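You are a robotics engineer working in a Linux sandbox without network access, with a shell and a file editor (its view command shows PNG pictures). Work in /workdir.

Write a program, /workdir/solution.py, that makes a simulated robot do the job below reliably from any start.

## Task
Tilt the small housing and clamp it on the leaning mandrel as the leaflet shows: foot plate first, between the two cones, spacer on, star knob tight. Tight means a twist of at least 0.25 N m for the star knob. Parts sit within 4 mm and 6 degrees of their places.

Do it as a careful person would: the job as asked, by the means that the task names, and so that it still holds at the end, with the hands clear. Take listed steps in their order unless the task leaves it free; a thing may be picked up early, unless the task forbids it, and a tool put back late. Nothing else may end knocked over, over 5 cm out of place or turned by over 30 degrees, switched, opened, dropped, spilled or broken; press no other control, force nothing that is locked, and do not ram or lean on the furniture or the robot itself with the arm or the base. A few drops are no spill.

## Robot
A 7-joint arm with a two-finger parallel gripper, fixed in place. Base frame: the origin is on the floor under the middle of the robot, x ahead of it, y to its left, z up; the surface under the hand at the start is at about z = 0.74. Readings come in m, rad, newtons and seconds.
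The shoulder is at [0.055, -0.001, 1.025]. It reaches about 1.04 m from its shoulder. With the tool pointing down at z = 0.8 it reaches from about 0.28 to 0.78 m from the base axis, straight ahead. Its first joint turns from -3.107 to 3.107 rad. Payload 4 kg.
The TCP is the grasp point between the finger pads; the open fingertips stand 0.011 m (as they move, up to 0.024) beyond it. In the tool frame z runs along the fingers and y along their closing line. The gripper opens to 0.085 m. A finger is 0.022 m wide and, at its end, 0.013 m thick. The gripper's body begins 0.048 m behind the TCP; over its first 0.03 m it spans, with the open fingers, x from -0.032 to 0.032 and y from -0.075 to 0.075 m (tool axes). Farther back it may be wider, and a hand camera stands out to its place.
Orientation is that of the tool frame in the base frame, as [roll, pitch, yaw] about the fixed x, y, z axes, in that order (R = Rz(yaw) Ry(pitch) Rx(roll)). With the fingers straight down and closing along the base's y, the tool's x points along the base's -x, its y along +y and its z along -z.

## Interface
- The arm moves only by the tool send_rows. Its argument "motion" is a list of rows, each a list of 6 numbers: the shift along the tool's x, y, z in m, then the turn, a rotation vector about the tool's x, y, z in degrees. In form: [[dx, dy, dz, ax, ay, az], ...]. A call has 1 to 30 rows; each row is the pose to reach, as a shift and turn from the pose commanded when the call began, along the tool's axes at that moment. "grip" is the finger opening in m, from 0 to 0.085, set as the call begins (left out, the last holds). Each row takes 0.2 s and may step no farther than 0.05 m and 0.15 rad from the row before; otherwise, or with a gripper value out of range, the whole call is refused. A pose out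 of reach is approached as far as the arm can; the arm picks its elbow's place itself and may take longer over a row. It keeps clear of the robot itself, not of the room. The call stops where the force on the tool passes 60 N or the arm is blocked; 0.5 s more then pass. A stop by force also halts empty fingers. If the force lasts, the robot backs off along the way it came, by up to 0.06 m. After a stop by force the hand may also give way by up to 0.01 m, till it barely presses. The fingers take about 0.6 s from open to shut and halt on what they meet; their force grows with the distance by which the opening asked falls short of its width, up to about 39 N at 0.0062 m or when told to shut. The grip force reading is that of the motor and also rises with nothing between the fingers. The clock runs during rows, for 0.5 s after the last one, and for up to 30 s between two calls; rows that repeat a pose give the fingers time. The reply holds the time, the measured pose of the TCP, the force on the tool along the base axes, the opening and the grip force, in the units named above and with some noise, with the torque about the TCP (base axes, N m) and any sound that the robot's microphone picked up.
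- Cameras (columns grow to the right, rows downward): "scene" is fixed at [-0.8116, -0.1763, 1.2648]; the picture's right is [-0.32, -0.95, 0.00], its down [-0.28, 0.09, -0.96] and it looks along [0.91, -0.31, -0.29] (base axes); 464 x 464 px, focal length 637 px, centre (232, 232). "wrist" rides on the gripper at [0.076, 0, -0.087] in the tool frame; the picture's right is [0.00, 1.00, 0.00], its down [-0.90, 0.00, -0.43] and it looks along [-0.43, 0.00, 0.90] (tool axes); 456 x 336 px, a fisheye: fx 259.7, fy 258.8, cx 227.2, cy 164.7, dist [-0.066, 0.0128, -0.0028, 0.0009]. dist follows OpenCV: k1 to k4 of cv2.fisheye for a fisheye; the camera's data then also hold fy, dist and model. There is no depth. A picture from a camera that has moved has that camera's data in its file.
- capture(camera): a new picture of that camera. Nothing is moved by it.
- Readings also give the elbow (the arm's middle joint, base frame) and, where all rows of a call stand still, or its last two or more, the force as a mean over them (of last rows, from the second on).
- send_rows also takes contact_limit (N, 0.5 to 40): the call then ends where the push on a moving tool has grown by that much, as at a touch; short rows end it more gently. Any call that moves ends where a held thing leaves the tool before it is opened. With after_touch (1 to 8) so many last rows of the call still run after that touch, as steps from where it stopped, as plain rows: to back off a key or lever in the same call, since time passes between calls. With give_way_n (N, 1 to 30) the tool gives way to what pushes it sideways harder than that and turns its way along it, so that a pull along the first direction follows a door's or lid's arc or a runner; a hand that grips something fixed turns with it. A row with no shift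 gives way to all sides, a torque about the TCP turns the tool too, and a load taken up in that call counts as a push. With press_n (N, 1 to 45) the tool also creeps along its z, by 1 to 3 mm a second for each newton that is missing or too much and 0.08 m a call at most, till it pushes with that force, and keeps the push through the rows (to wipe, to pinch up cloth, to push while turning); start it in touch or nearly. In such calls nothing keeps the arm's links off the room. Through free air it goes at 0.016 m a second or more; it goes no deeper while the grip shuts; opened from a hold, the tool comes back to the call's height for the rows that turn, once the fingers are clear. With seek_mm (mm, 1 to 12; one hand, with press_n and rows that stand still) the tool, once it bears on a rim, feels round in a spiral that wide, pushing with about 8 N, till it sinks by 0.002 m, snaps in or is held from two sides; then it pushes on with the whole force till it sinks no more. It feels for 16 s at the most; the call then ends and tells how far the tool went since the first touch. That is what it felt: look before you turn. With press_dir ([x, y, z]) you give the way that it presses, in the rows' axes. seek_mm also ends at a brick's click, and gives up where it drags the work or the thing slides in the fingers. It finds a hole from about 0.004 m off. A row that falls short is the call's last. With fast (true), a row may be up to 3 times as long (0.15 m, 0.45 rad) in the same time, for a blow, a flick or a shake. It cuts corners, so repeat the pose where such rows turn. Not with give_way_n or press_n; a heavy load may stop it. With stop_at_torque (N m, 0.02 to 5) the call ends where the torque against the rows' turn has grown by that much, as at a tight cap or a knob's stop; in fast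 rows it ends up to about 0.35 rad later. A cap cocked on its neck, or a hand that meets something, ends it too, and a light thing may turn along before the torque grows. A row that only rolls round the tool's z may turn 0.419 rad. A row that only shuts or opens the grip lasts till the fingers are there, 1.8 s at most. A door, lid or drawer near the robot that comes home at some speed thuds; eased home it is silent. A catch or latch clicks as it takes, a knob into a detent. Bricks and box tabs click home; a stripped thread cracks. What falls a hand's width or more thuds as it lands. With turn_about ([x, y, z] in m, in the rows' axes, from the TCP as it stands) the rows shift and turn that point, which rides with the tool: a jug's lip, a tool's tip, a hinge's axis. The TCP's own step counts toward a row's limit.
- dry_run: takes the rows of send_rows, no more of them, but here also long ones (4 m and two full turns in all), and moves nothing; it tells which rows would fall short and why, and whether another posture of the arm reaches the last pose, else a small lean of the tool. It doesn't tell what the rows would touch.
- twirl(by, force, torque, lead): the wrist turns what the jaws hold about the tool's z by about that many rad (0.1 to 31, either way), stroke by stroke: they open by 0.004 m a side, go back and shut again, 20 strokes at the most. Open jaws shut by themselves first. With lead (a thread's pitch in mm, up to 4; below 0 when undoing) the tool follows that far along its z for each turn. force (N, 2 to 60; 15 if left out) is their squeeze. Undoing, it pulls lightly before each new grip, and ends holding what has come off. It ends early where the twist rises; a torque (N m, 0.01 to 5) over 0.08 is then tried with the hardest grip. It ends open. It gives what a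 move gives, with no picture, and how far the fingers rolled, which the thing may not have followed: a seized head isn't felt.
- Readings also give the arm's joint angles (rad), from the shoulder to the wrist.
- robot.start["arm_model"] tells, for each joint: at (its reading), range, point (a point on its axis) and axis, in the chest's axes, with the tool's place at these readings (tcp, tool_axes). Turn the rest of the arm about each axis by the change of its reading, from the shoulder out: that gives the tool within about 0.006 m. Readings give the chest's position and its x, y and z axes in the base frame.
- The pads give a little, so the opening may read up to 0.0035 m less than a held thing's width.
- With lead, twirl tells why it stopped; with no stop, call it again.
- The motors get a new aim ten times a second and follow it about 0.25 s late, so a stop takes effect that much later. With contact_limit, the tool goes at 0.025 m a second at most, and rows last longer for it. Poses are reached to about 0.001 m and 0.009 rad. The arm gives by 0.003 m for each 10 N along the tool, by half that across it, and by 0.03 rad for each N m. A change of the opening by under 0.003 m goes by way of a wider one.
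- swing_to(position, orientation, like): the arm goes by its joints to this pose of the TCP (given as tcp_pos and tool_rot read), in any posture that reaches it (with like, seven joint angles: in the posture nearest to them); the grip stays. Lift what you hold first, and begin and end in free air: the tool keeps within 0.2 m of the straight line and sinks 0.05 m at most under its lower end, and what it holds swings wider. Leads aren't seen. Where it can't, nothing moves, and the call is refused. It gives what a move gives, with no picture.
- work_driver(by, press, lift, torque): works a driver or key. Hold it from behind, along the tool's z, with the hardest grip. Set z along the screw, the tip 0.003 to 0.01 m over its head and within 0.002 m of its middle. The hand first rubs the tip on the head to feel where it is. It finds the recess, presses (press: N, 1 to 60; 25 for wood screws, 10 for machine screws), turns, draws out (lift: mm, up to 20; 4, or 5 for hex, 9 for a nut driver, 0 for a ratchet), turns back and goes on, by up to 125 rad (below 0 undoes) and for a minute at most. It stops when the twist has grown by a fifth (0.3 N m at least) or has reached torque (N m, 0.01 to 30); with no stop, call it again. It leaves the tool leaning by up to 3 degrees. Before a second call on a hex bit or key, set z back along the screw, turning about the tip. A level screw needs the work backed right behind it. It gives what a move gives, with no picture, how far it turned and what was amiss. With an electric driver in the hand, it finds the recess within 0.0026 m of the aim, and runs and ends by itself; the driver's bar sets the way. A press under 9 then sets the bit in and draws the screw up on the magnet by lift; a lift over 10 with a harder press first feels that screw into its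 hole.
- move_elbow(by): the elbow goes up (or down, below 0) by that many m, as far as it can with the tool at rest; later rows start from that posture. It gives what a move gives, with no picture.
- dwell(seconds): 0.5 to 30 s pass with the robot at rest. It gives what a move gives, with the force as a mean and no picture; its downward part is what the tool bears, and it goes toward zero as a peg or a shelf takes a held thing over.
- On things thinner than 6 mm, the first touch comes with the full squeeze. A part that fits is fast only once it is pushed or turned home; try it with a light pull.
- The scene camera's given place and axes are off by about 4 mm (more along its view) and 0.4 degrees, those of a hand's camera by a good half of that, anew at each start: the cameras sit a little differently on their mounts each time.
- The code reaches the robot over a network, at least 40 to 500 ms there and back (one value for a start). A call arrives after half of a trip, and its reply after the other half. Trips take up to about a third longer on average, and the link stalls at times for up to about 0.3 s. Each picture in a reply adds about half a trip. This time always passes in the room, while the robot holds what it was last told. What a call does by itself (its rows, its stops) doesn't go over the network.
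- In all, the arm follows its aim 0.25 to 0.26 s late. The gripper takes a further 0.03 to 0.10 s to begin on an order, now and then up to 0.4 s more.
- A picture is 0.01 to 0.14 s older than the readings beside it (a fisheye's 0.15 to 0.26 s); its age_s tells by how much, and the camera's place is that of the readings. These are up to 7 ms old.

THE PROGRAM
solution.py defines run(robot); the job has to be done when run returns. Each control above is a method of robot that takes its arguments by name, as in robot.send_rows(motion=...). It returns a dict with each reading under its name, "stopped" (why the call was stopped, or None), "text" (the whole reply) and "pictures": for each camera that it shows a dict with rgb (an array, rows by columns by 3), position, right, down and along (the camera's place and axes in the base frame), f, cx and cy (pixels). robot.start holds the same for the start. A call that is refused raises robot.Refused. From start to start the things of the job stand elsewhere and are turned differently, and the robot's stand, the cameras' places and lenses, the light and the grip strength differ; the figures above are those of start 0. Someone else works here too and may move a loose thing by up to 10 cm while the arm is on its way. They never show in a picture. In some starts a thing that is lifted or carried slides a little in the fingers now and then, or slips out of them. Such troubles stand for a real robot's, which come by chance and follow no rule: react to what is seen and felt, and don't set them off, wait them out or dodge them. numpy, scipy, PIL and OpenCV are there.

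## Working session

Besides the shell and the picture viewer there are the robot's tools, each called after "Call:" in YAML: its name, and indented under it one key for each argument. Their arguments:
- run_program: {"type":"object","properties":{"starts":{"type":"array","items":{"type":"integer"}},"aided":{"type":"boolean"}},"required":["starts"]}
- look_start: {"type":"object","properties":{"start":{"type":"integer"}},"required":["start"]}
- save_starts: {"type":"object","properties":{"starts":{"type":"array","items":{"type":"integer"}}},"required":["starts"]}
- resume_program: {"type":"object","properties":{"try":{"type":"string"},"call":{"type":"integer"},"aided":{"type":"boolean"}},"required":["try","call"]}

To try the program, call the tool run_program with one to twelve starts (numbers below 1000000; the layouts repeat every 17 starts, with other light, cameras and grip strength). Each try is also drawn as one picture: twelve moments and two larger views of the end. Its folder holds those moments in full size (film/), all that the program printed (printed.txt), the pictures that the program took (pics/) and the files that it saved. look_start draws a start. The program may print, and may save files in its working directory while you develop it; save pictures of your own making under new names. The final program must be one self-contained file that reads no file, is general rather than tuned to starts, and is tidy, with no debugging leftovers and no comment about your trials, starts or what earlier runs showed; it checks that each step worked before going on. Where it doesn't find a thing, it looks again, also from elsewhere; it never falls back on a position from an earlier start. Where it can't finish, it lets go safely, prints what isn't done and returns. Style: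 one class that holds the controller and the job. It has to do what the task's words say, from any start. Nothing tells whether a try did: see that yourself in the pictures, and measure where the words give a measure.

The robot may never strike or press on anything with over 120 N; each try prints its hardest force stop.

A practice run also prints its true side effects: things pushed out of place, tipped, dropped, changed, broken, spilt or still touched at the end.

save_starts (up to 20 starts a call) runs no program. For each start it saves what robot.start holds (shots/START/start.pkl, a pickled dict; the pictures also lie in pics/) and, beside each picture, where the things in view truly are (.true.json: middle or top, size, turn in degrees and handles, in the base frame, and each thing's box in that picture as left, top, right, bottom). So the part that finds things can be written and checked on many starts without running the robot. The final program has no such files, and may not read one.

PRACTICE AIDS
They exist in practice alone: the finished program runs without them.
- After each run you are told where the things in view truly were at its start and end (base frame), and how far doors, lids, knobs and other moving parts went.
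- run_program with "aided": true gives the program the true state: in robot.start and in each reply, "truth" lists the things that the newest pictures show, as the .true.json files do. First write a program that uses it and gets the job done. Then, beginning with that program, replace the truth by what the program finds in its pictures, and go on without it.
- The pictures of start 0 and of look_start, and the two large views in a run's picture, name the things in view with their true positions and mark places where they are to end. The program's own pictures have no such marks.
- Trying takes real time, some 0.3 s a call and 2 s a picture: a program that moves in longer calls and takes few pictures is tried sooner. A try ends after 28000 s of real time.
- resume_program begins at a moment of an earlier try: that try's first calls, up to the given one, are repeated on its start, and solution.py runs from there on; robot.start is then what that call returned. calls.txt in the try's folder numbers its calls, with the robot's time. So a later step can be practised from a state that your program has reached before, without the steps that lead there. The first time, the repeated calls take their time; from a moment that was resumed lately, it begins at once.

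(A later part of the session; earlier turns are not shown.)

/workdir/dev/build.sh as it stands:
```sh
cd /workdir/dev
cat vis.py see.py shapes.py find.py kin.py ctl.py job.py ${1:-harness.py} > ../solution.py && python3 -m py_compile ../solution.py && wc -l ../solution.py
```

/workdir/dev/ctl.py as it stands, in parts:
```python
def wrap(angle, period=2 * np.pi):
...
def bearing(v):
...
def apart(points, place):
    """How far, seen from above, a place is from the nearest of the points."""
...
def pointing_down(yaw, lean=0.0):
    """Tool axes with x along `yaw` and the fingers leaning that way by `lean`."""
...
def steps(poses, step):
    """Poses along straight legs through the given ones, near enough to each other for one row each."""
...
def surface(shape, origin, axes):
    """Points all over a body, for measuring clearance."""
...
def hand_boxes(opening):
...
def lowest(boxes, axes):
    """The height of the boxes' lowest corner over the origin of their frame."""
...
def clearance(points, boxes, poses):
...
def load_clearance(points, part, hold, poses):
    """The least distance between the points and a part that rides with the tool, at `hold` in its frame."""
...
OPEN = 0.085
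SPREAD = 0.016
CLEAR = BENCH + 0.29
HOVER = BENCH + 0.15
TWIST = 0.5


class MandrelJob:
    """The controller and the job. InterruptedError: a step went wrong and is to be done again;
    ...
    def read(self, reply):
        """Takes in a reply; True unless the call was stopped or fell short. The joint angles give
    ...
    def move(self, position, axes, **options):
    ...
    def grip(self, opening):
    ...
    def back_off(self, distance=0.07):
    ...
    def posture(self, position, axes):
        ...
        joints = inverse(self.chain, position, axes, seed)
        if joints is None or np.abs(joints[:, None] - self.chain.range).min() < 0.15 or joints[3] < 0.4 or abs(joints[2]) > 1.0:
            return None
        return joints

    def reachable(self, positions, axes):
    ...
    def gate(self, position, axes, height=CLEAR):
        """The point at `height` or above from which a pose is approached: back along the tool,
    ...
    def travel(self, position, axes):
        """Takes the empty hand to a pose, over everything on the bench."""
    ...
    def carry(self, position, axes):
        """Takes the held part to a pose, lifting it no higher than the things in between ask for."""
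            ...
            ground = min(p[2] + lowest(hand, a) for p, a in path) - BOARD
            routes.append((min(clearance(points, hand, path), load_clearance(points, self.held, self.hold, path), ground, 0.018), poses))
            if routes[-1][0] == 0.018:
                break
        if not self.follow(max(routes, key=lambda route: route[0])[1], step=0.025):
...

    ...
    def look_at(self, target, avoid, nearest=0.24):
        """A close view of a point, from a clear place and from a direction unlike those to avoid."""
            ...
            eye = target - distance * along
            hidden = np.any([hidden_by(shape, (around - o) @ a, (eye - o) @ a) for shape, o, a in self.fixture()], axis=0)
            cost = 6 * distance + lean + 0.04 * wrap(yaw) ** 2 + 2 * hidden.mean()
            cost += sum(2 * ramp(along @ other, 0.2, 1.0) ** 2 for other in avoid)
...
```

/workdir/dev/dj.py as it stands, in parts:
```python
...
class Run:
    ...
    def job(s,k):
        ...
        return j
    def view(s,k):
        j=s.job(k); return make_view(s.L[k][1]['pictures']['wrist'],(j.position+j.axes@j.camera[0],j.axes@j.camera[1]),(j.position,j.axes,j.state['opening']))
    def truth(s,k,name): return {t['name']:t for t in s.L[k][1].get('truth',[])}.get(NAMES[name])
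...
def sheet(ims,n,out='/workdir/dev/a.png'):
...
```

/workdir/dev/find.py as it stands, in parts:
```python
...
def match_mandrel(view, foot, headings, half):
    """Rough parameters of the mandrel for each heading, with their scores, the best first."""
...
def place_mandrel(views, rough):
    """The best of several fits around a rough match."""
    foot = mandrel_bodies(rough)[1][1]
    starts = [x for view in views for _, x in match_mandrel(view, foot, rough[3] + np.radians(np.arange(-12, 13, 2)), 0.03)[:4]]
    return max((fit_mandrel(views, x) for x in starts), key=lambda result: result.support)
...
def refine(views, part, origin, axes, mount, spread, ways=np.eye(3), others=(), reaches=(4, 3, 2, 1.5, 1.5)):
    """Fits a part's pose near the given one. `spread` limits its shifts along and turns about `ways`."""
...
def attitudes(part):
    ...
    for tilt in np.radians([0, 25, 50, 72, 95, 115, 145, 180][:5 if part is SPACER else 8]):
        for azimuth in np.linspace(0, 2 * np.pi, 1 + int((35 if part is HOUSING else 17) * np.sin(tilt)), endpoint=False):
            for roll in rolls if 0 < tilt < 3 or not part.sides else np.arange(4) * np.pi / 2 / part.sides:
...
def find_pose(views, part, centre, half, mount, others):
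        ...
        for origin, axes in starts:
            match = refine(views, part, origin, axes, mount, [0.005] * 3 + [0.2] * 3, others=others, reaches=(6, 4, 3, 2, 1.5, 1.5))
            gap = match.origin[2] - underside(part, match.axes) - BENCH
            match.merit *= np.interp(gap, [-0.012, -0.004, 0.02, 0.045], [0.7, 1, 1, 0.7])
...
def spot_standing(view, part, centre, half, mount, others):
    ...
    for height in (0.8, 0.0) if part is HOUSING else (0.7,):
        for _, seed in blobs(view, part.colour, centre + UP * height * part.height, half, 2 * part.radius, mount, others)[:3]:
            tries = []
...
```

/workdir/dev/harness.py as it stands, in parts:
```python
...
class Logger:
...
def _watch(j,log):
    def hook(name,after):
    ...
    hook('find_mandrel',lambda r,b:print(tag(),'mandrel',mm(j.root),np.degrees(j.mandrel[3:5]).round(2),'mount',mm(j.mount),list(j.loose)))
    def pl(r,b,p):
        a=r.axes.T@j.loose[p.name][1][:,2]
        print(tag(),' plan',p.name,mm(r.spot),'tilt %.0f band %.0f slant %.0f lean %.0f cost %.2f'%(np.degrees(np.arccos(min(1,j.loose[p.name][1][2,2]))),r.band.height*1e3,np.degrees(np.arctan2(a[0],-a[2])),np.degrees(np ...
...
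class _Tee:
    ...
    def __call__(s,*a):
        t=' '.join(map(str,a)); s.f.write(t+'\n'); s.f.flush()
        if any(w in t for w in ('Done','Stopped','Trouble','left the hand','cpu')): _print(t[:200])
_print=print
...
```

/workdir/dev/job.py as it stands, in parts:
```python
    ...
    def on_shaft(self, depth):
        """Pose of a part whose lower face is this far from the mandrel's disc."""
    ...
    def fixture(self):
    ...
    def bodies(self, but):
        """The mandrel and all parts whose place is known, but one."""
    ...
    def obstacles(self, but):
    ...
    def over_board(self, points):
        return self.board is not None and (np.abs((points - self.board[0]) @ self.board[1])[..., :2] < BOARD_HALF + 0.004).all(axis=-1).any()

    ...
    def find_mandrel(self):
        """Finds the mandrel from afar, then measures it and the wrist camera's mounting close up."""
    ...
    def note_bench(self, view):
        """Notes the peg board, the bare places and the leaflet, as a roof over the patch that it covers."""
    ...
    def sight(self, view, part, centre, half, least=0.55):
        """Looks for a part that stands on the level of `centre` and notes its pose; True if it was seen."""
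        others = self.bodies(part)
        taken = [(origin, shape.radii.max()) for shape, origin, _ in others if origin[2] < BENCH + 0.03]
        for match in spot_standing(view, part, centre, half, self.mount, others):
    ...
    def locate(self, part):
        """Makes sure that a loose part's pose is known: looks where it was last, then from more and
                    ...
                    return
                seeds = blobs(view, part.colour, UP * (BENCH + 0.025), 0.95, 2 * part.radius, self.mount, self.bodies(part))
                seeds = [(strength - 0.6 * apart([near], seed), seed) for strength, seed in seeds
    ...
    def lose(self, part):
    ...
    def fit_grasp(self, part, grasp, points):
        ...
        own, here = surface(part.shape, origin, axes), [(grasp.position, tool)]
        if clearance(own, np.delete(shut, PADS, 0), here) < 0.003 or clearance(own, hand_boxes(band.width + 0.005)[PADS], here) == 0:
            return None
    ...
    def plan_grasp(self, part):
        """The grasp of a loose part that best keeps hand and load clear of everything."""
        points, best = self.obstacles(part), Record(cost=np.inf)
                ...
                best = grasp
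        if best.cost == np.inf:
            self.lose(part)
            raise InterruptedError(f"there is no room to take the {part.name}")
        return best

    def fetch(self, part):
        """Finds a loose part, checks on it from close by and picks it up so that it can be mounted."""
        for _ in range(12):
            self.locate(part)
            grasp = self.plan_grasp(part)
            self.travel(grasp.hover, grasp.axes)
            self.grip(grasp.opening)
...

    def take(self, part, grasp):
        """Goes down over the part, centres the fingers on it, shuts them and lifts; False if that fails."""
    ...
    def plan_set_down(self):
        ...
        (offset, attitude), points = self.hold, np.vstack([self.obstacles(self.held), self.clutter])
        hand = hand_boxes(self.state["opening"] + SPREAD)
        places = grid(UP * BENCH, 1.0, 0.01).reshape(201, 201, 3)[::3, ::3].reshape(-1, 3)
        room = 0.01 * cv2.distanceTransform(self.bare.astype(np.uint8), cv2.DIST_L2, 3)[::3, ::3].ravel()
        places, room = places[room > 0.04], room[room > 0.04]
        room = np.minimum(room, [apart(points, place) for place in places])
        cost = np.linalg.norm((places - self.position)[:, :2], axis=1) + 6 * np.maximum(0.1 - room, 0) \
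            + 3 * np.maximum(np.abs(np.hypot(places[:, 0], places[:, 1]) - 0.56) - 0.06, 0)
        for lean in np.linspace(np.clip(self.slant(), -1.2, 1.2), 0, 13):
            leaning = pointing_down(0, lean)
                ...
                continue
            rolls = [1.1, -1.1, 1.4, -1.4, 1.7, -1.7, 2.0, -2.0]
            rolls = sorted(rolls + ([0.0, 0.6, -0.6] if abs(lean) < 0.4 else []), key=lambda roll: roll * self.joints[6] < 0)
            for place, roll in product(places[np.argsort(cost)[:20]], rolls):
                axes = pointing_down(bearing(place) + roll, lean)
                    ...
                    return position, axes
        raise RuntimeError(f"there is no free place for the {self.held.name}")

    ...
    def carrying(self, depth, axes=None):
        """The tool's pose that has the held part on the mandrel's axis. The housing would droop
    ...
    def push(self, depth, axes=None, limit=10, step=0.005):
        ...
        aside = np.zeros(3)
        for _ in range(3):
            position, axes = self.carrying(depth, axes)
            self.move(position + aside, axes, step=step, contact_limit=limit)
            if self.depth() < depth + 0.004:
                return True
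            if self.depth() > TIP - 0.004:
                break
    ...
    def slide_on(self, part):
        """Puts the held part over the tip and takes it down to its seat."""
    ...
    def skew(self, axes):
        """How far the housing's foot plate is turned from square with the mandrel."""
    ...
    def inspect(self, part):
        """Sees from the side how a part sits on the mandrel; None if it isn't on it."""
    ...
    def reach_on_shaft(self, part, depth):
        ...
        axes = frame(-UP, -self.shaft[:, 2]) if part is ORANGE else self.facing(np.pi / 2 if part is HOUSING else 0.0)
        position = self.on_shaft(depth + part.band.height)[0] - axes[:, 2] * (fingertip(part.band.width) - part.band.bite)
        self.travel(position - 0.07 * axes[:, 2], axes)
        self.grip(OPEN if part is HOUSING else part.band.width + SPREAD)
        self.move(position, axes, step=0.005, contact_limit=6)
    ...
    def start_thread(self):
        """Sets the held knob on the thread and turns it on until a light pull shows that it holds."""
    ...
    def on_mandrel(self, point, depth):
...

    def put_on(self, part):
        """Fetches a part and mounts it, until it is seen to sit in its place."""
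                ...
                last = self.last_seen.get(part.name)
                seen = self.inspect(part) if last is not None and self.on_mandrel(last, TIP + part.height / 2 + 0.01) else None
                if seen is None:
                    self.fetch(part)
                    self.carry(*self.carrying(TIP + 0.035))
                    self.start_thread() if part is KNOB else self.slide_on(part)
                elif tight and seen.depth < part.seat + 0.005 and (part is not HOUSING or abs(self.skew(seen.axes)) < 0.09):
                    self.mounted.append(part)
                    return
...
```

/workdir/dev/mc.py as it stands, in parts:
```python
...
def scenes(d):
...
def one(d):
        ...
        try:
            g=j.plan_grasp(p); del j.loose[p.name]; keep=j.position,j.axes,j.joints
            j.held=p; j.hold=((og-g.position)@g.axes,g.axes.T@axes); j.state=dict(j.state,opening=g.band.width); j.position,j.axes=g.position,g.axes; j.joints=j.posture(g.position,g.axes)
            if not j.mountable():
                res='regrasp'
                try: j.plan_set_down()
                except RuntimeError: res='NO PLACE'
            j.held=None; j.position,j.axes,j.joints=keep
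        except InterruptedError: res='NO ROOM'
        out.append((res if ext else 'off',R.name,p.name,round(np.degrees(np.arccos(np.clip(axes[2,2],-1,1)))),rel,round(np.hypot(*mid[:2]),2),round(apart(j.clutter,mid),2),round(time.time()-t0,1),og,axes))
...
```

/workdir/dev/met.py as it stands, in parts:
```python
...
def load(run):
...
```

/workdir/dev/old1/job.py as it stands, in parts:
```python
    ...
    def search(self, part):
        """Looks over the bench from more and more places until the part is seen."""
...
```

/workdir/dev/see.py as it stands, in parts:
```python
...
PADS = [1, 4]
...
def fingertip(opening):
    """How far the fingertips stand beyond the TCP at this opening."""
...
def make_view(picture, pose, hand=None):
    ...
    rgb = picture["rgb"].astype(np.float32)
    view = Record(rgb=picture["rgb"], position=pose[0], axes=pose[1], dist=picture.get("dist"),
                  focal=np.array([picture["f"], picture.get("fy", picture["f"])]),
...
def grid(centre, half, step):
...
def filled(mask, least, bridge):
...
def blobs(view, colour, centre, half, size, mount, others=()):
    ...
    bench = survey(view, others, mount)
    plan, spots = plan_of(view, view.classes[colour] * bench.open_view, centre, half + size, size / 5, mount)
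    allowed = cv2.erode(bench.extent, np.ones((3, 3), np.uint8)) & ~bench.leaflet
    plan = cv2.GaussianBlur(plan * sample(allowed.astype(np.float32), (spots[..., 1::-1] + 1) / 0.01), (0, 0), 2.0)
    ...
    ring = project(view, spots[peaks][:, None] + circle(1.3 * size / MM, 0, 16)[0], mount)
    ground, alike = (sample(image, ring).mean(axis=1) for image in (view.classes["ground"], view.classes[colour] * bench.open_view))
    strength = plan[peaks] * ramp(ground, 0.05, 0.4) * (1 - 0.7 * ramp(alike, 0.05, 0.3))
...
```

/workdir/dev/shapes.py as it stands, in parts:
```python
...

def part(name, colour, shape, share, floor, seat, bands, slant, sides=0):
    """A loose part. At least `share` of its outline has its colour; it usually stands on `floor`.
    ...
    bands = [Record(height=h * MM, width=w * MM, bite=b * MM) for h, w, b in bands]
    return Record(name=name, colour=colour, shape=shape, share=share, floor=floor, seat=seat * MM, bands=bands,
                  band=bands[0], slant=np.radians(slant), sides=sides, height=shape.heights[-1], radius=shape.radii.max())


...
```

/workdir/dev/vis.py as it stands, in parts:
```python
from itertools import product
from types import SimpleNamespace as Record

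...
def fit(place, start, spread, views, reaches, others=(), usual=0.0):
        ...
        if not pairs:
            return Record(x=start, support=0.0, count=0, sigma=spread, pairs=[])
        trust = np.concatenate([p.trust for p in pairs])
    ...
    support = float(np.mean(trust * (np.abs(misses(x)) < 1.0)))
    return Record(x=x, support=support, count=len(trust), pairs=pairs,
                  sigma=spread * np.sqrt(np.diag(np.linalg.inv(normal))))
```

```bash
cd /workdir/dev; python3 slips.py '0[12][0789]_*' 2>&1 | tail -60
```

```text
019_start29  star kn pause/mea h  35 tilt  0 -> d   6 z  14 tilt   0
020_start39  white c take/fetc h  37 tilt  0 -> d   1 z  26 tilt   0
020_start44  white c take/fetc h  38 tilt  0 -> d   3 z  26 tilt   0
020_start39  white c take/fetc h  38 tilt  0 -> d   2 z  26 tilt   0
018_start7   spacer  take/fetc h  40 tilt  0 -> d   2 z  17 tilt   0
019_start20  white c take/fetc h  41 tilt  0 -> d   1 z  26 tilt   0
018_start14  white c carry/set h  42 tilt  0 -> d   1 z  26 tilt   0
017_start0   star kn carry/set h  46 tilt 43 -> d  29 z  23 tilt  90
018_start12  spacer  carry/set h  51 tilt  0 -> d   1 z  17 tilt   0
018_start14  orange  carry/put h  55 tilt  0 -> d   4 z  36 tilt   0
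019_start20  housing carry/dro h  58 tilt 32 -> d  87 z  30 tilt  95
018_start4   orange  carry/put h  83 tilt  0 -> d  14 z  36 tilt   0
019_start29  star kn carry/dro h  88 tilt  1 -> d  58 z  14 tilt   0
019_start29  star kn carry/dro h  89 tilt  1 -> d  61 z  14 tilt 180
017_start0   star kn carry/put h 122 tilt  1 -> d  88 z  18 tilt  48
019_start25  housing dropping/ h 124 tilt  1 -> d  33 z  55 tilt   0
018_start7   spacer  carry/put h 125 tilt  0 -> d  61 z  24 tilt  90
020_start39  housing carry/put h 138 tilt  1 -> d  78 z  30 tilt  95
018_start14  orange  carry/put h 139 tilt  0 -> d  12 z  27 tilt   0
017_start0   star kn carry/put h 142 tilt  0 -> d  81 z  14 tilt 180
020_start39  white c carry/put h 143 tilt  0 -> d  15 z  17 tilt   0
018_start7   white c carry/put h 145 tilt  0 -> d 113 z  17 tilt 180
020_start44  housing carry/put h 160 tilt  0 -> d   9 z  55 tilt   0
020_start39  housing carry/put h 165 tilt  1 -> d  90 z  30 tilt  95
020_start37  white c carry/put h 166 tilt  0 -> d  56 z -720 tilt  55
018_start11  white c carry/put h 190 tilt  0 -> d  81 z  20 tilt  55
018_start4   spacer  carry/put h 206 tilt  0 -> d  91 z   8 tilt   0
018_start14  orange  carry/put h 217 tilt  2 -> d  26 z  27 tilt   0
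020_start39  white c carry/put h 219 tilt 14 -> d  17 z  17 tilt   0
019_start29  spacer  carry/dro h 220 tilt  3 -> d  60 z  17 tilt   0
017_start0   star kn carry/put h 221 tilt 21 -> d 218 z  18 tilt  44
019_start22  housing dropping/ h 231 tilt  0 -> d 177 z  30 tilt  95
019_start25  housing carry/dro h 234 tilt  0 -> d  94 z  55 tilt   0
019_start22  housing carry/dro h 265 tilt 72 -> d 239 z  30 tilt  95
```

```bash
cd /workdir/dev; cat > v1.py <<'E'
from dj import *
R=Run('020_start37')
C=pickle.load(open('/workdir/runs/020_start37/calls.pkl','rb'))
S=[c for c in C if 'left the tool' in (c[4]['stopped'] or '')]
for n,who,_,_,r in S: print(n,who,r['tcp_pos'],r['time'],{k:v for k,v in r.items() if 'sound' in k})
base=R.job(6)
for k in (1,2): base.note_bench(R.view(k))
ext=filled(base.bare,200,9)
im=np.dstack([ext*80,base.bare*150+ext*60,ext*0]).astype(np.uint8)
def dot(p,c):
    cv2.circle(im,(int((p[1]+1)/0.01),int((p[0]+1)/0.01)),1,c,-1)
dot(S[0][4]['tcp_pos'],(255,0,0)); dot(base.root,(0,0,255)); dot(base.on_shaft(TIP)[0],(0,255,255)); dot([0,0],(255,255,255))
for n,(o,a) in base.loose.items(): dot(o,(255,255,0))
sheet([cv2.resize(im,None,fx=4,fy=4,interpolation=0)],1)
print(base.root,{n:o for n,(o,a) in base.loose.items()})
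E
python3 v1.py; cat ../runs/020_start37/printed.txt | head; ls ../runs/020_start37
```

```text
125 carry/put_on [0.5237, 0.2357, 0.9421] 241.6 {}
[0.437 0.438 0.843] {'orange cone': array([0.55 , 0.232, 0.749]), 'white cone': array([0.591, 0.162, 0.749]), 'housing': array([0.37 , 0.353, 0.74 ]), 'spacer': array([0.636, 0.085, 0.749]), 'star knob': array([0.749, 0.23 , 0.74 ])}
Trouble: the white cone slipped out of the fingers.
Stopped: the white cone was not found. Not mounted: white cone, spacer, star knob
cpu 31
calls.pkl
calls.txt
film
film.png
full.txt
log.pkl
pics
printed.txt
solution.py
```

View /workdir/dev/a.png

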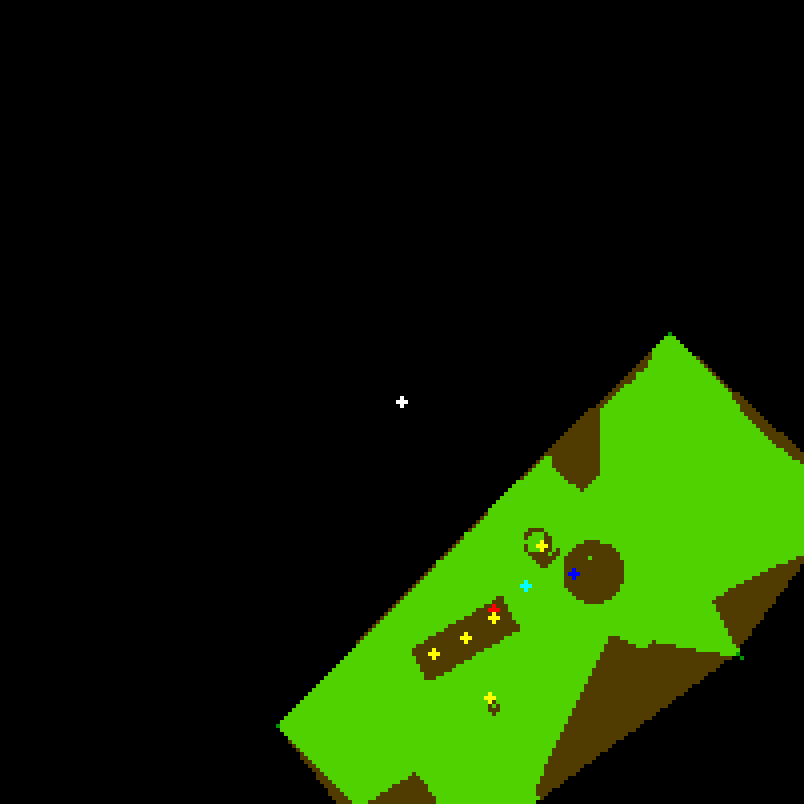

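```bash
cd /workdir/dev; mkdir -p old2; cp vis.py see.py shapes.py find.py kin.py ctl.py job.py old2/
cat > final_tail.py <<'E'


def run(robot):
    MandrelJob(robot).run()
E
cat > lint.py <<'E'
import ast,re,collections
src=open('/workdir/solution.py').read(); t=ast.parse(src)
names=collections.Counter(re.findall(r'[A-Za-z_]\w*',src))
for n in ast.walk(t):
    if isinstance(n,ast.FunctionDef):
        if names[n.name]<2: print('unused function',n.name)
        loads={x.id for x in ast.walk(n) if isinstance(x,ast.Name) and isinstance(x.ctx,ast.Load)}
        for x in ast.walk(n):
            if isinstance(x,ast.Name) and isinstance(x.ctx,ast.Store) and x.id not in loads and x.id!='_': print('unused local',n.name,x.id)
        for a in n.args.args:
            if a.arg not in loads: print('unused arg',n.name,a.arg)
    if isinstance(n,ast.Call) and getattr(n.func,'id','')=='Record':
        for k in n.keywords:
            if not re.search(r'\.'+k.arg+r'\b',src): print('unused field',k.arg,n.lineno)
for n in t.body:
    if isinstance(n,ast.Assign) and isinstance(n.targets[0],ast.Name) and names[n.targets[0].id]<2: print('unused const',n.targets[0].id)
for i,l in enumerate(src.split('\n'),1):
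    if len(l)>120: print(i,len(l),l.strip()[:60])
E
sh build.sh final_tail.py; python3 lint.py; python3 -c "import pyflakes" ; python3 -c "import black"; python3 --version
```

```text
1475 ../solution.py
unused function __init__
unused field pairs 179
unused field sigma 179
unused field rgb 215
unused field sigma 168
unused field pairs 168
347 132 ground, alike = (sample(image, ring).mean(axis=1) for image 
425 122 band=bands[0], slant=np.radians(slant), sides=sides, height=
489 128 starts = [x for view in views for _, x in match_mandrel(view
528 122 for azimuth in np.linspace(0, 2 * np.pi, 1 + int((35 if part
549 132 match = refine(views, part, origin, axes, mount, [0.005] * 3
577 126 for _, seed in blobs(view, part.colour, centre + UP * height
840 128 if joints is None or np.abs(joints[:, None] - self.chain.ran
907 137 routes.append((min(clearance(points, hand, path), load_clear
933 122 hidden = np.any([hidden_by(shape, (around - o) @ a, (eye - o
967 141 return self.board is not None and (np.abs((points - self.boa
1082 124 seeds = blobs(view, part.colour, UP * (BENCH + 0.025), 0.95,
1110 133 if clearance(own, np.delete(shut, PADS, 0), here) < 0.003 or
1159 127 if np.linalg.norm(grasp.hover - self.position) > 0.015 or np
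1237 125 rolls = sorted(rolls + ([0.0, 0.6, -0.6] if abs(lean) < 0.4 
1341 124 for depth, roll in product(np.arange(part.seat, TIP, 0.007),
1358 122 position = self.on_shaft(depth + part.band.height)[0] - axes
1442 127 seen = self.inspect(part) if last is not None and self.on_ma
1447 124 elif tight and seen.depth < part.seat + 0.005 and (part is n
Python 3.13.15Traceback (most recent call last):
  File "<string>", line 1, in <module>
    import pyflakes
ModuleNotFoundError: No module named 'pyflakes'
Traceback (most recent call last):
  File "<string>", line 1, in <module>
    import black
ModuleNotFoundError: No module named 'black'
```

```bash
cd /workdir/dev; cat > ed.py <<'E'
def sub(f,a,b):
    s=open(f).read(); assert s.count(a)==1,(f,s.count(a),a); open(f,'w').write(s.replace(a,b))
E
cat > e2.py <<'E'
from ed import sub
sub('vis.py','from itertools import product\n','''"""Clamps the small housing on the leaning mandrel as the leaflet shows: orange cone, housing with its
foot plate first, white cone, spacer, star knob.

Things are found by their colour and measured by fitting their outlines to the edges in the wrist
camera's pictures. Each part is seen to sit in its place before the next is fetched. A part that has
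been moved or has fallen is looked for, stood up if need be, and taken again.
"""
from itertools import product
''')
sub('vis.py','return Record(x=start, support=0.0, count=0, sigma=spread, pairs=[])','return Record(x=start, support=0.0, count=0)')
sub('vis.py','''return Record(x=x, support=support, count=len(trust), pairs=pairs,
                  sigma=spread * np.sqrt(np.diag(np.linalg.inv(normal))))''','return Record(x=x, support=support, count=len(trust))')
sub('see.py','view = Record(rgb=picture["rgb"], position','view = Record(position')
sub('see.py','''    plan, spots = plan_of(view, view.classes[colour] * bench.open_view, centre, half + size, size / 5, mount)
''','''    shown = view.classes[colour] * bench.open_view
    plan, spots = plan_of(view, shown, centre, half + size, size / 5, mount)
''')
sub('see.py','for image in (view.classes["ground"], view.classes[colour] * bench.open_view))','for image in (view.classes["ground"], shown))')
sub('shapes.py','''    return Record(name=name, colour=colour, shape=shape, share=share, floor=floor, seat=seat * MM, bands=bands,
                  band=bands[0], slant=np.radians(slant), sides=sides, height=shape.heights[-1], radius=shape.radii.max())''',
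'''    return Record(name=name, colour=colour, shape=shape, share=share, floor=floor, seat=seat * MM, bands=bands,
                  band=bands[0], slant=np.radians(slant), sides=sides, height=shape.heights[-1],
                  radius=shape.radii.max())''')
sub('shapes.py','def part(name,','def describe(name,')
for n in ('ORANGE','HOUSING','WHITE','SPACER','KNOB'): sub('shapes.py',n+' = part(',n+' = describe(')
sub('find.py','''    foot = mandrel_bodies(rough)[1][1]
    starts = [x for view in views for _, x in match_mandrel(view, foot, rough[3] + np.radians(np.arange(-12, 13, 2)), 0.03)[:4]]''',
'''    foot, headings = mandrel_bodies(rough)[1][1], rough[3] + np.radians(np.arange(-12, 13, 2))
    starts = [x for view in views for _, x in match_mandrel(view, foot, headings, 0.03)[:4]]''')
sub('find.py','''        for azimuth in np.linspace(0, 2 * np.pi, 1 + int((35 if part is HOUSING else 17) * np.sin(tilt)), endpoint=False):''',
'''        count = 1 + int((35 if part is HOUSING else 17) * np.sin(tilt))
        for azimuth in np.linspace(0, 2 * np.pi, count, endpoint=False):''')
sub('find.py','''            match = refine(views, part, origin, axes, mount, [0.005] * 3 + [0.2] * 3, others=others, reaches=(6, 4, 3, 2, 1.5, 1.5))''',
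'''            match = refine(views, part, origin, axes, mount, [0.005] * 3 + [0.2] * 3, others=others,
                           reaches=(6, 4, 3, 2, 1.5, 1.5))''')
sub('find.py','''        for _, seed in blobs(view, part.colour, centre + UP * height * part.height, half, 2 * part.radius, mount, others)[:3]:''',
'''        seeds = blobs(view, part.colour, centre + UP * height * part.height, half, 2 * part.radius, mount, others)
        for _, seed in seeds[:3]:''')
sub('ctl.py','''        if joints is None or np.abs(joints[:, None] - self.chain.range).min() < 0.15 or joints[3] < 0.4 or abs(joints[2]) > 1.0:
            return None
        return joints''','''        if joints is None or np.abs(joints[:, None] - self.chain.range).min() < 0.15:
            return None
        return joints if joints[3] >= 0.4 and abs(joints[2]) <= 1.0 else None''')
sub('ctl.py','''            routes.append((min(clearance(points, hand, path), load_clearance(points, self.held, self.hold, path), ground, 0.018), poses))
            if routes[-1][0] == 0.018:
                break''','''            room = min(clearance(points, hand, path), load_clearance(points, self.held, self.hold, path), ground)
            routes.append((room, poses))
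            if room >= 0.018:
                break''')
sub('ctl.py','''            hidden = np.any([hidden_by(shape, (around - o) @ a, (eye - o) @ a) for shape, o, a in self.fixture()], axis=0)
            cost = 6 * distance + lean + 0.04 * wrap(yaw) ** 2 + 2 * hidden.mean()''',
'''            hidden = [hidden_by(shape, (around - o) @ a, (eye - o) @ a) for shape, o, a in self.fixture()]
            cost = 6 * distance + lean + 0.04 * wrap(yaw) ** 2 + 2 * np.any(hidden, axis=0).mean()''')
sub('job.py','''        return self.board is not None and (np.abs((points - self.board[0]) @ self.board[1])[..., :2] < BOARD_HALF + 0.004).all(axis=-1).any()''',
'''        if self.board is None:
            return False
        return (np.abs((points - self.board[0]) @ self.board[1])[..., :2] < BOARD_HALF + 0.004).all(axis=-1).any()''')
sub('job.py','''                seeds = blobs(view, part.colour, UP * (BENCH + 0.025), 0.95, 2 * part.radius, self.mount, self.bodies(part))''',
'''                others = self.bodies(part)
                seeds = blobs(view, part.colour, UP * (BENCH + 0.025), 0.95, 2 * part.radius, self.mount, others)''')
sub('job.py','''        if clearance(own, np.delete(shut, PADS, 0), here) < 0.003 or clearance(own, hand_boxes(band.width + 0.005)[PADS], here) == 0:''',
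'''        if clearance(own, np.delete(shut, PADS, 0), here) < 0.003 \\
                or clearance(own, hand_boxes(band.width + 0.005)[PADS], here) == 0:''')
sub('job.py','''            rolls = [1.1, -1.1, 1.4, -1.4, 1.7, -1.7, 2.0, -2.0]
            rolls = sorted(rolls + ([0.0, 0.6, -0.6] if abs(lean) < 0.4 else []), key=lambda roll: roll * self.joints[6] < 0)''',
'''            rolls = [1.1, -1.1, 1.4, -1.4, 1.7, -1.7, 2.0, -2.0] + ([0.0, 0.6, -0.6] if abs(lean) < 0.4 else [])
            rolls.sort(key=lambda roll: roll * self.joints[6] < 0)''')
sub('job.py','''        for _ in range(3):
            view, matches = self.look_at(target, avoid), []
            for depth, roll in product(np.arange(part.seat, TIP, 0.007), np.arange(3 if part.sides else 1) * 2 * np.pi / 3):
                origin, axes = self.on_shaft(depth)
                matches.append(refine([view], part, origin, axes @ turn(UP * roll / max(part.sides, 1)), self.mount,
''','''        rolls = np.arange(3) * 2 * np.pi / 3 / part.sides if part.sides else [0.0]
        for _ in range(3):
            view, matches = self.look_at(target, avoid), []
            for depth, roll in product(np.arange(part.seat, TIP, 0.007), rolls):
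                origin, axes = self.on_shaft(depth)
                matches.append(refine([view], part, origin, axes @ turn(UP * roll), self.mount,
''')
sub('job.py','''        position = self.on_shaft(depth + part.band.height)[0] - axes[:, 2] * (fingertip(part.band.width) - part.band.bite)
        self.travel(position - 0.07 * axes[:, 2], axes)
        self.grip(OPEN if part is HOUSING else part.band.width + SPREAD)''',
'''        band = part.band
        position = self.on_shaft(depth + band.height)[0] - axes[:, 2] * (fingertip(band.width) - band.bite)
        self.travel(position - 0.07 * axes[:, 2], axes)
        self.grip(OPEN if part is HOUSING else band.width + SPREAD)''')
sub('job.py','''                seen = self.inspect(part) if last is not None and self.on_mandrel(last, TIP + part.height / 2 + 0.01) else None
                if seen is None:
                    self.fetch(part)
                    self.carry(*self.carrying(TIP + 0.035))
                    self.start_thread() if part is KNOB else self.slide_on(part)
                elif tight and seen.depth < part.seat + 0.005 and (part is not HOUSING or abs(self.skew(seen.axes)) < 0.09):
''','''                threaded = last is not None and self.on_mandrel(last, TIP + part.height / 2 + 0.01)
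                seen = self.inspect(part) if threaded else None
                if seen is None:
                    self.fetch(part)
                    self.carry(*self.carrying(TIP + 0.035))
                    if part is KNOB:
                        self.start_thread()
                    else:
                        self.slide_on(part)
                elif tight and self.seated(part, seen):
''')
sub('job.py','''    def put_on(self, part):''','''    def seated(self, part, seen):
        return seen.depth < part.seat + 0.005 and (part is not HOUSING or abs(self.skew(seen.axes)) < 0.09)

    def put_on(self, part):''')
# no room: nudge
sub('job.py','''        """The grasp of a loose part that best keeps hand and load clear of everything."""''',
'''        """The grasp of a loose part that best keeps hand and load clear of everything, or None."""''')
sub('job.py','''        if best.cost == np.inf:
            self.lose(part)
            raise InterruptedError(f"there is no room to take the {part.name}")
        return best
''','''        return best if best.cost < np.inf else None

    def free_places(self, near, points):
        """Bare places on the bench that are clear of the points and easy to reach, the best first."""
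        places = grid(UP * BENCH, 1.0, 0.01).reshape(201, 201, 3)[::3, ::3].reshape(-1, 3)
        room = 0.01 * cv2.distanceTransform(self.bare.astype(np.uint8), cv2.DIST_L2, 3)[::3, ::3].ravel()
        places, room = places[room > 0.04], room[room > 0.04]
        room = np.minimum(room, [apart(points, place) for place in places])
        cost = np.linalg.norm((places - near)[:, :2], axis=1) + 6 * np.maximum(0.1 - room, 0) \\
            + 3 * np.maximum(np.abs(np.hypot(places[:, 0], places[:, 1]) - 0.56) - 0.06, 0)
        return places[np.argsort(cost)[:20]]

    def plan_nudge(self, part):
        """The tool's start, end and axes for pushing a part towards the open with shut fingers, or None."""
        (origin, axes), points, hand = self.loose[part.name], self.obstacles(part), hand_boxes(0.0)
        own, middle = surface(part.shape, origin, axes), origin + axes[:, 2] * part.height / 2
        goal = bearing(self.free_places(middle, np.vstack([points, self.clutter]))[:3].sum(axis=0) - 3 * middle)
        for way in (level(goal + side * k * np.pi / 10) for k in range(7) for side in (-1, 1)):
            slide = [(way * distance, np.eye(3)) for distance in (0.02, 0.035, NUDGE)]
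            if load_clearance(points, part, (origin, axes), slide) == 0 \\
                    or own[:, 2].min() < BOARD - 0.004 and self.over_board(own + way * NUDGE):
                continue
            behind = middle - way * (np.max((middle - own) @ way) + 0.02)
            floor = BOARD if self.over_board(grid(behind + way * NUDGE / 2, 0.05, 0.01)) else BENCH
            for lean, roll in product((0.0, -0.4, 0.4, -0.8, 0.8, -1.1), np.array([0, 1, -1, 2, -2, 3, -3]) * np.pi / 4):
                tool = pointing_down(bearing(middle) + roll, lean)
                start = (behind - tool[:, 2] * fingertip(0.0)) * [1, 1, 0] + UP * (floor + 0.004 - lowest(hand, tool))
                end, back = start + way * (NUDGE + 0.008), -0.07 * tool[:, 2]
                down = steps([(p, tool) for p in (self.gate(start + back, tool), start + back, start)], 0.015)
                away = steps([(p, tool) for p in (start, end, end + back, self.gate(end + back, tool))], 0.015)
                if min(clearance(own, hand, down), clearance(points, hand, down + away)) > 0.003 \\
                        and self.reachable([start, end, start + back], tool):
                    return start, end, tool
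        return None

    def nudge(self, part):
        """Pushes a part that there is no room to take a little way towards the open."""
        plan = self.plan_nudge(part)
        self.lose(part)
        if plan is None:
            raise InterruptedError(f"there is no room to take the {part.name}")
        start, end, axes = plan
        self.travel(start - 0.07 * axes[:, 2], axes)
        self.grip(0)
        if self.move(start, axes, step=0.005, contact_limit=4):
            self.move(end, axes, step=0.003, contact_limit=8)
            self.move(self.position - 0.006 * unit(end - start), axes)
        self.back_off()
        self.grip(OPEN)
        self.bumps = self.bumps[:0]
''')
sub('job.py','''            self.locate(part)
            grasp = self.plan_grasp(part)
            self.travel(grasp.hover, grasp.axes)''','''            stale = part.name in self.loose
            self.locate(part)
            grasp = self.plan_grasp(part)
            if grasp is None:
                (self.lose if stale else self.nudge)(part)
                continue
            self.travel(grasp.hover, grasp.axes)''')
sub('job.py','''            if np.linalg.norm(grasp.hover - self.position) > 0.015 or np.linalg.norm(rotvec(grasp.axes @ self.axes.T)) > 0.15 \\
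                    or abs(grasp.opening - self.state["opening"]) > 0.004 or not self.take(part, grasp):
                continue''','''            if grasp is None or not self.poised(grasp) or not self.take(part, grasp):
                continue''')
sub('job.py','''    def take(self, part, grasp):''','''    def poised(self, grasp):
        """Whether the hand already hovers as the grasp needs it."""
        return np.linalg.norm(grasp.hover - self.position) <= 0.015 \\
            and np.linalg.norm(rotvec(grasp.axes @ self.axes.T)) <= 0.15 \\
            and abs(grasp.opening - self.state["opening"]) <= 0.004

    def take(self, part, grasp):''')
sub('job.py','''        hand = hand_boxes(self.state["opening"] + SPREAD)
        places = grid(UP * BENCH, 1.0, 0.01).reshape(201, 201, 3)[::3, ::3].reshape(-1, 3)
        room = 0.01 * cv2.distanceTransform(self.bare.astype(np.uint8), cv2.DIST_L2, 3)[::3, ::3].ravel()
        places, room = places[room > 0.04], room[room > 0.04]
        room = np.minimum(room, [apart(points, place) for place in places])
        cost = np.linalg.norm((places - self.position)[:, :2], axis=1) + 6 * np.maximum(0.1 - room, 0) \\
            + 3 * np.maximum(np.abs(np.hypot(places[:, 0], places[:, 1]) - 0.56) - 0.06, 0)
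''','''        hand, places = hand_boxes(self.state["opening"] + SPREAD), self.free_places(self.position, points)
''')
sub('job.py','product(places[np.argsort(cost)[:20]], rolls)','product(places, rolls)')
sub('job.py','raise RuntimeError(f"there is no free place','raise InterruptedError(f"there is no free place')
sub('ctl.py','HOVER = BENCH + 0.15\n','HOVER = BENCH + 0.15\nNUDGE = 0.05\n')
# dev tools
sub('dj.py','''    def view(s,k):
        j=s.job(k); return make_view(s.L[k][1]['pictures']['wrist'],(j.position+j.axes@j.camera[0],j.axes@j.camera[1]),(j.position,j.axes,j.state['opening']))''',
'''    def view(s,k):
        j=s.job(k); v=make_view(s.L[k][1]['pictures']['wrist'],(j.position+j.axes@j.camera[0],j.axes@j.camera[1]),(j.position,j.axes,j.state['opening'])); v.rgb=s.L[k][1]['pictures']['wrist']['rgb']; return v''')
sub('harness.py','''    def pl(r,b,p):
''','''    hook('plan_nudge',lambda r,b,p:print(tag(),' NUDGE',p.name,r and (mm(r[0]),mm(r[1]),r[2][:,2].round(2))))
    def pl(r,b,p):
        if r is None: return print(tag(),' plan',p.name,'NO ROOM')
''')
sub('harness.py',"'left the hand','cpu'","'left the hand','cpu','NUDGE'")
sub('mc.py','''            g=j.plan_grasp(p); del''','''            g=j.plan_grasp(p)
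            if g is None: raise KeyError
            del''')
sub('mc.py',"except RuntimeError: res='NO PLACE'","except InterruptedError: res='NO PLACE'")
sub('mc.py',"        except InterruptedError: res='NO ROOM'","""        except KeyError:
            n=j.plan_nudge(p); res='NO ROOM'
            if n is not None:
                j.loose[p.name]=og+unit(n[1]-n[0])*0.05,axes; res='NO->nudge %s %s'%(j.plan_grasp(p) is not None,n[2][:,2].round(1))""")
sub('mc.py',"N=5","N=int(sys.argv[1]) if len(sys.argv)>1 else 5")
E
python3 e2.py && sh build.sh final_tail.py && python3 lint.py; time timeout 560 python3 mc.py 15
```

```text
1550 ../solution.py
unused function __init__
1179 121 for lean, roll in product((0.0, -0.4, 0.4, -0.8, 0.8, -1.1),
Counter({'regrasp': 643, 'ok': 452, 'off': 14, 'NO->nudge True [-0.7  0.6 -0.5]': 8, 'NO->nudge True [ 0.  0. -1.]': 6, 'NO ROOM': 2, 'NO->nudge False [-0.5  0.5 -0.7]': 2, 'NO->nudge True [-0.7 -0.2 -0.7]': 1, 'NO->nudge False [-0.3  0.3 -0.9]': 1, 'NO->nudge True [ 0.4 -0.1 -0.9]': 1, 'NO->nudge True [-0.1  0.4 -0.9]': 1, 'NO->nudge False [-0.7  0.6 -0.5]': 1, 'NO->nudge True [ 0.6 -0.4 -0.7]': 1, 'NO->nudge True [-0.5 -0.7 -0.5]': 1, 'NO->nudge True [-0.   0.7 -0.7]': 1, 'NO->nudge False [ 0.  0. -1.]': 1, 'NO->nudge True [ 0.6  0.4 -0.7]': 1, 'NO->nudge True [ 0.3 -0.2 -0.9]': 1, 'NO->nudge True [ 0.1 -0.9 -0.5]': 1, 'NO->nudge True [ 0.1  0.4 -0.9]': 1, 'NO->nudge True [ 0.8  0.3 -0.5]': 1, 'NO->nudge True [-0.5  0.5 -0.7]': 1, 'NO->nudge True [-0.4  0.1 -0.9]': 1}) 14.0
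NO ROOM 017_start0 orange cone 0 [ 70. -10.] 0.67 0.27 5.3
NO->nudge True [-0.7 -0.2 -0.7] 017_start0 spacer 90 [256.   1.] 0.52 0.34 0.8
NO->nudge False [-0.3  0.3 -0.9] 017_start1 orange cone 100 [202. -19.] 0.55 0.28 1.2
NO->nudge True [ 0.4 -0.1 -0.9] 017_start1 spacer 90 [301.  55.] 0.58 0.24 1.4
NO ROOM 017_start3 white cone 0 [67. 13.] 0.6 0.2 7.0
NO->nudge True [ 0.  0. -1.] 017_start3 spacer 90 [323. 101.] 0.64 0.31 0.5
NO->nudge True [-0.1  0.4 -0.9] 017_start3 star knob 90 [245.  16.] 0.56 0.31 1.7
NO->nudge False [-0.7  0.6 -0.5] 017_start8 spacer 0 [56. 12.] 0.61 0.23 4.1
NO->nudge True [-0.7  0.6 -0.5] 017_start8 spacer 0 [ 51. -15.] 0.59 0.25 8.2
NO->nudge True [ 0.6 -0.4 -0.7] 018_start10 white cone 55 [ 71. -29.] 0.47 0.18 1.6
NO->nudge True [-0.5 -0.7 -0.5] 018_start10 spacer 90 [420. 147.] 0.52 0.25 0.9
NO->nudge True [-0.   0.7 -0.7] 018_start11 spacer 0 [62.  8.] 0.65 0.19 5.3
NO->nudge True [ 0.  0. -1.] 018_start14 white cone 55 [249. 111.] 0.66 0.25 1.4
NO->nudge False [ 0.  0. -1.] 018_start14 spacer 90 [319. 122.] 0.66 0.31 0.5
NO->nudge True [ 0.6  0.4 -0.7] 018_start14 spacer 90 [217. 142.] 0.7 0.21 2.3
NO->nudge True [ 0.  0. -1.] 018_start14 spacer 90 [215. 136.] 0.7 0.21 2.0
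NO->nudge True [-0.7  0.6 -0.5] 018_start14 spacer 90 [53. -9.] 0.64 0.19 1.8
NO->nudge True [ 0.3 -0.2 -0.9] 018_start15 spacer 90 [341.  66.] 0.51 0.49 1.3
NO->nudge True [-0.7  0.6 -0.5] 018_start15 star knob 90 [71. 20.] 0.56 0.3 5.9
NO->nudge True [ 0.  0. -1.] 018_start16 spacer 90 [335. 136.] 0.72 0.15 1.3
NO->nudge True [-0.7  0.6 -0.5] 018_start2 white cone 180 [ 68. -26.] 0.52 0.3 7.7
NO->nudge True [ 0.  0. -1.] 018_start2 star knob 90 [245. -26.] 0.44 0.41 0.3
NO->nudge True [ 0.1 -0.9 -0.5] 018_start4 spacer 90 [436.  93.] 0.54 0.29 0.6
NO->nudge False [-0.5  0.5 -0.7] 018_start4 spacer 90 [ 97. -20.] 0.51 0.24 2.0
NO->nudge True [-0.7  0.6 -0.5] 018_start4 spacer 90 [55. -5.] 0.54 0.21 11.5
NO->nudge True [-0.7  0.6 -0.5] 018_start4 star knob 0 [59. -5.] 0.54 0.21 14.0
NO->nudge True [-0.7  0.6 -0.5] 018_start4 star knob 180 [ 63. -27.] 0.52 0.23 13.0
NO->nudge True [-0.7  0.6 -0.5] 018_start6 spacer 90 [ 54. -14.] 0.64 inf 1.9
NO->nudge False [-0.5  0.5 -0.7] 018_start6 star knob 90 [96. 40.] 0.66 inf 2.8
NO->nudge True [ 0.1  0.4 -0.9] 018_start7 spacer 90 [348.  85.] 0.54 0.24 0.6
NO->nudge True [ 0.8  0.3 -0.5] 018_start7 spacer 90 [ 50. -51.] 0.58 0.23 2.4
NO->nudge True [ 0.  0. -1.] 018_start7 spacer 90 [388.  24.] 0.47 0.31 0.5
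NO->nudge True [-0.5  0.5 -0.7] 018_start9 white cone 55 [76. -3.] 0.58 0.18 1.5
NO->nudge True [-0.4  0.1 -0.9] 018_start9 star knob 90 [222.  63.] 0.58 0.2 2.1
real	5m16.214s
user	9m47.469s
sys	0m1.143s
```

```bash
cd /workdir/dev; cat > e3.py <<'E'
from ed import sub
s=open('job.py').read()
a=s.index('    def plan_nudge'); b=s.index('    def nudge')
s=s[:a]+'''    def plan_nudge(self, part):
        """The tool's start, end and axes for pushing a part towards the open with shut fingers, or None."""
        (origin, axes), points, hand = self.loose[part.name], self.obstacles(part), hand_boxes(0.0)
        own, middle = surface(part.shape, origin, axes), origin + axes[:, 2] * part.height / 2
        everything = np.vstack([points, self.clutter])
        goal = bearing(np.sum(self.free_places(middle, everything)[:3] - middle, axis=0))
        for way in map(level, goal + np.array(sorted(range(-6, 7), key=abs)) * np.pi / 10):
            slide = [(way * distance, np.eye(3)) for distance in (0.02, 0.035, NUDGE)]
            if load_clearance(points, part, (origin, axes), slide) == 0 \\
                    or own[:, 2].min() < BOARD - 0.004 and self.over_board(own + way * NUDGE):
                continue
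            behind = middle - way * (np.max((middle - own) @ way) + 0.02)
            floor = BOARD if self.over_board(grid(behind + way * NUDGE / 2, 0.05, 0.01)) else BENCH
            for lean, roll in product((0.0, 0.4, -0.4, 0.8, 1.1), np.array([0, 1, -1, 2, -2, 3, -3]) * np.pi / 4):
                tool = pointing_down(bearing(middle) + roll, lean)
                start = behind - tool[:, 2] * fingertip(0.0)
                start[2] = floor + 0.004 - lowest(hand, tool)
                end, back = start + way * (NUDGE + 0.008), -0.07 * tool[:, 2]
                if clearance(everything, hand, [(start, tool), (end, tool)]) <= 0.003:
                    continue
                down = steps([(p, tool) for p in (self.gate(start + back, tool), start + back, start)], 0.015)
                away = steps([(p, tool) for p in (start, end, end + back, self.gate(end + back, tool))], 0.015)
                if min(clearance(own, hand, down), clearance(everything, hand, down + away)) > 0.003 \\
                        and self.reachable([start, end, start + back], tool):
                    return start, end, tool
        return None

'''+s[b:]
open('job.py','w').write(s)
E
python3 e3.py; cat > v2.py <<'E'
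from dj import *
h=hand_boxes(0.0)
for lean in (0,0.4,-0.4,0.8,1.1):
    t=pointing_down(0,lean); print(lean,lowest(h,t),lowest(h[PADS],t),lowest(np.delete(h,PADS,0),t))
import time
O=pickle.load(open('mc.pkl','rb'))
import mc
for name in sorted({o[1] for o in O if o[0][:2]=='NO'}):
    for R,j,p in mc.scenes('/workdir/runs/'+name):
        for o in O:
            if o[0][:2]=='NO' and o[1]==name and o[2]==p.name:
                og,axes=o[8:10]; res=[]; t0=time.time(); j.loose[p.name]=og,axes
                for k in range(3):
                    n=j.plan_nudge(p)
                    if n is None: res.append('none'); break
                    res.append(round(float(np.degrees(np.arcsin(n[2][2,0])))))
                    og=og+unit(n[1]-n[0])*0.05; j.loose[p.name]=og,axes
                    if j.plan_grasp(p) is not None: res.append('ok'); break
                print(*o[1:5],res,round(time.time()-t0))
E
time python3 v2.py
```

```text
0 -0.024781049481384605 -0.024781049481384605 0.016218950518615396
0.4 -0.027108459833153943 -0.027108459833153943 0.00812382169595812
-0.4 -0.027108459833153943 -0.027108459833153943 0.00812382169595812
0.8 -0.0251560404382395 -0.0251560404382395 -0.0012538799458526144
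1.1 -0.02104386889028716 -0.02104386889028716 -0.019778449555875655
017_start0 orange cone 0 [ 70. -10.] ['none'] 0
017_start0 spacer 90 [256.   1.] [46, 'ok'] 0
017_start1 orange cone 100 [202. -19.] [23, 46, 'ok'] 1
017_start1 spacer 90 [301.  55.] [23, 'ok'] 0
017_start3 white cone 0 [67. 13.] ['none'] 1
017_start3 spacer 90 [323. 101.] [0, 'ok'] 0
017_start3 star knob 90 [245.  16.] [23, 'ok'] 0
017_start8 spacer 0 [56. 12.] [63, 'ok'] 1
017_start8 spacer 0 [ 51. -15.] ['none'] 1
018_start10 white cone 55 [ 71. -29.] ['none'] 1
018_start10 spacer 90 [420. 147.] [0, 'ok'] 0
018_start11 spacer 0 [62.  8.] ['none'] 1
018_start14 white cone 55 [249. 111.] [0, 'ok'] 0
018_start14 spacer 90 [319. 122.] [0, 0, 'ok'] 0
018_start14 spacer 90 [217. 142.] [46, 'ok'] 0
018_start14 spacer 90 [215. 136.] [0, 'ok'] 0
018_start14 spacer 90 [53. -9.] ['none'] 1
018_start15 spacer 90 [341.  66.] [23, 'ok'] 0
018_start15 star knob 90 [71. 20.] [63, 'ok'] 1
018_start16 spacer 90 [335. 136.] [0, 'ok'] 1
018_start2 white cone 180 [ 68. -26.] ['none'] 1
018_start2 star knob 90 [245. -26.] [0, 'ok'] 0
018_start4 spacer 90 [436.  93.] [0, 'ok'] 1
018_start4 spacer 90 [ 97. -20.] [63, 63, 'ok'] 2
018_start4 spacer 90 [55. -5.] ['none'] 1
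018_start4 star knob 0 [59. -5.] ['none'] 1
018_start4 star knob 180 [ 63. -27.] ['none'] 1
018_start6 spacer 90 [ 54. -14.] ['none'] 1
018_start6 star knob 90 [96. 40.] [46, 63, 'ok'] 1
018_start7 spacer 90 [348.  85.] [23, 'ok'] 0
018_start7 spacer 90 [ 50. -51.] [46, 'ok'] 1
018_start7 spacer 90 [388.  24.] [0, 'ok'] 0
018_start9 white cone 55 [76. -3.] [63, 'ok'] 1
018_start9 star knob 90 [222.  63.] [23, 'ok'] 0
real	0m26.937s
user	0m26.453s
sys	0m0.657s
```

```bash
cd /workdir/dev; cat > x4_tail.py <<'E'


_run=run
def run(robot):
    def job(j):
        j.find_mandrel()
        for part in PARTS: j.locate(part)
        for part,height in ((KNOB,0.085),(HOUSING,None),(KNOB,0.12),(KNOB,None)):
            j.locate(part); o=j.loose[part.name][0].copy()
            if height: j.bumps=grid(o+UP*height,0.02,0.01)
            try: j.nudge(part)
            except InterruptedError as e: print('Trouble',e); j.bumps=j.bumps[:0]
            j.locate(part); print('NUDGE moved',part.name,((j.loose[part.name][0]-o)*1e3).round(),j.loose[part.name][1][2,2])
    MandrelJob.run=job
    _run(robot)
E
cat harness.py x4_tail.py > t_tail.py; sh build.sh t_tail.py
```

```text
1635 ../solution.py
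```

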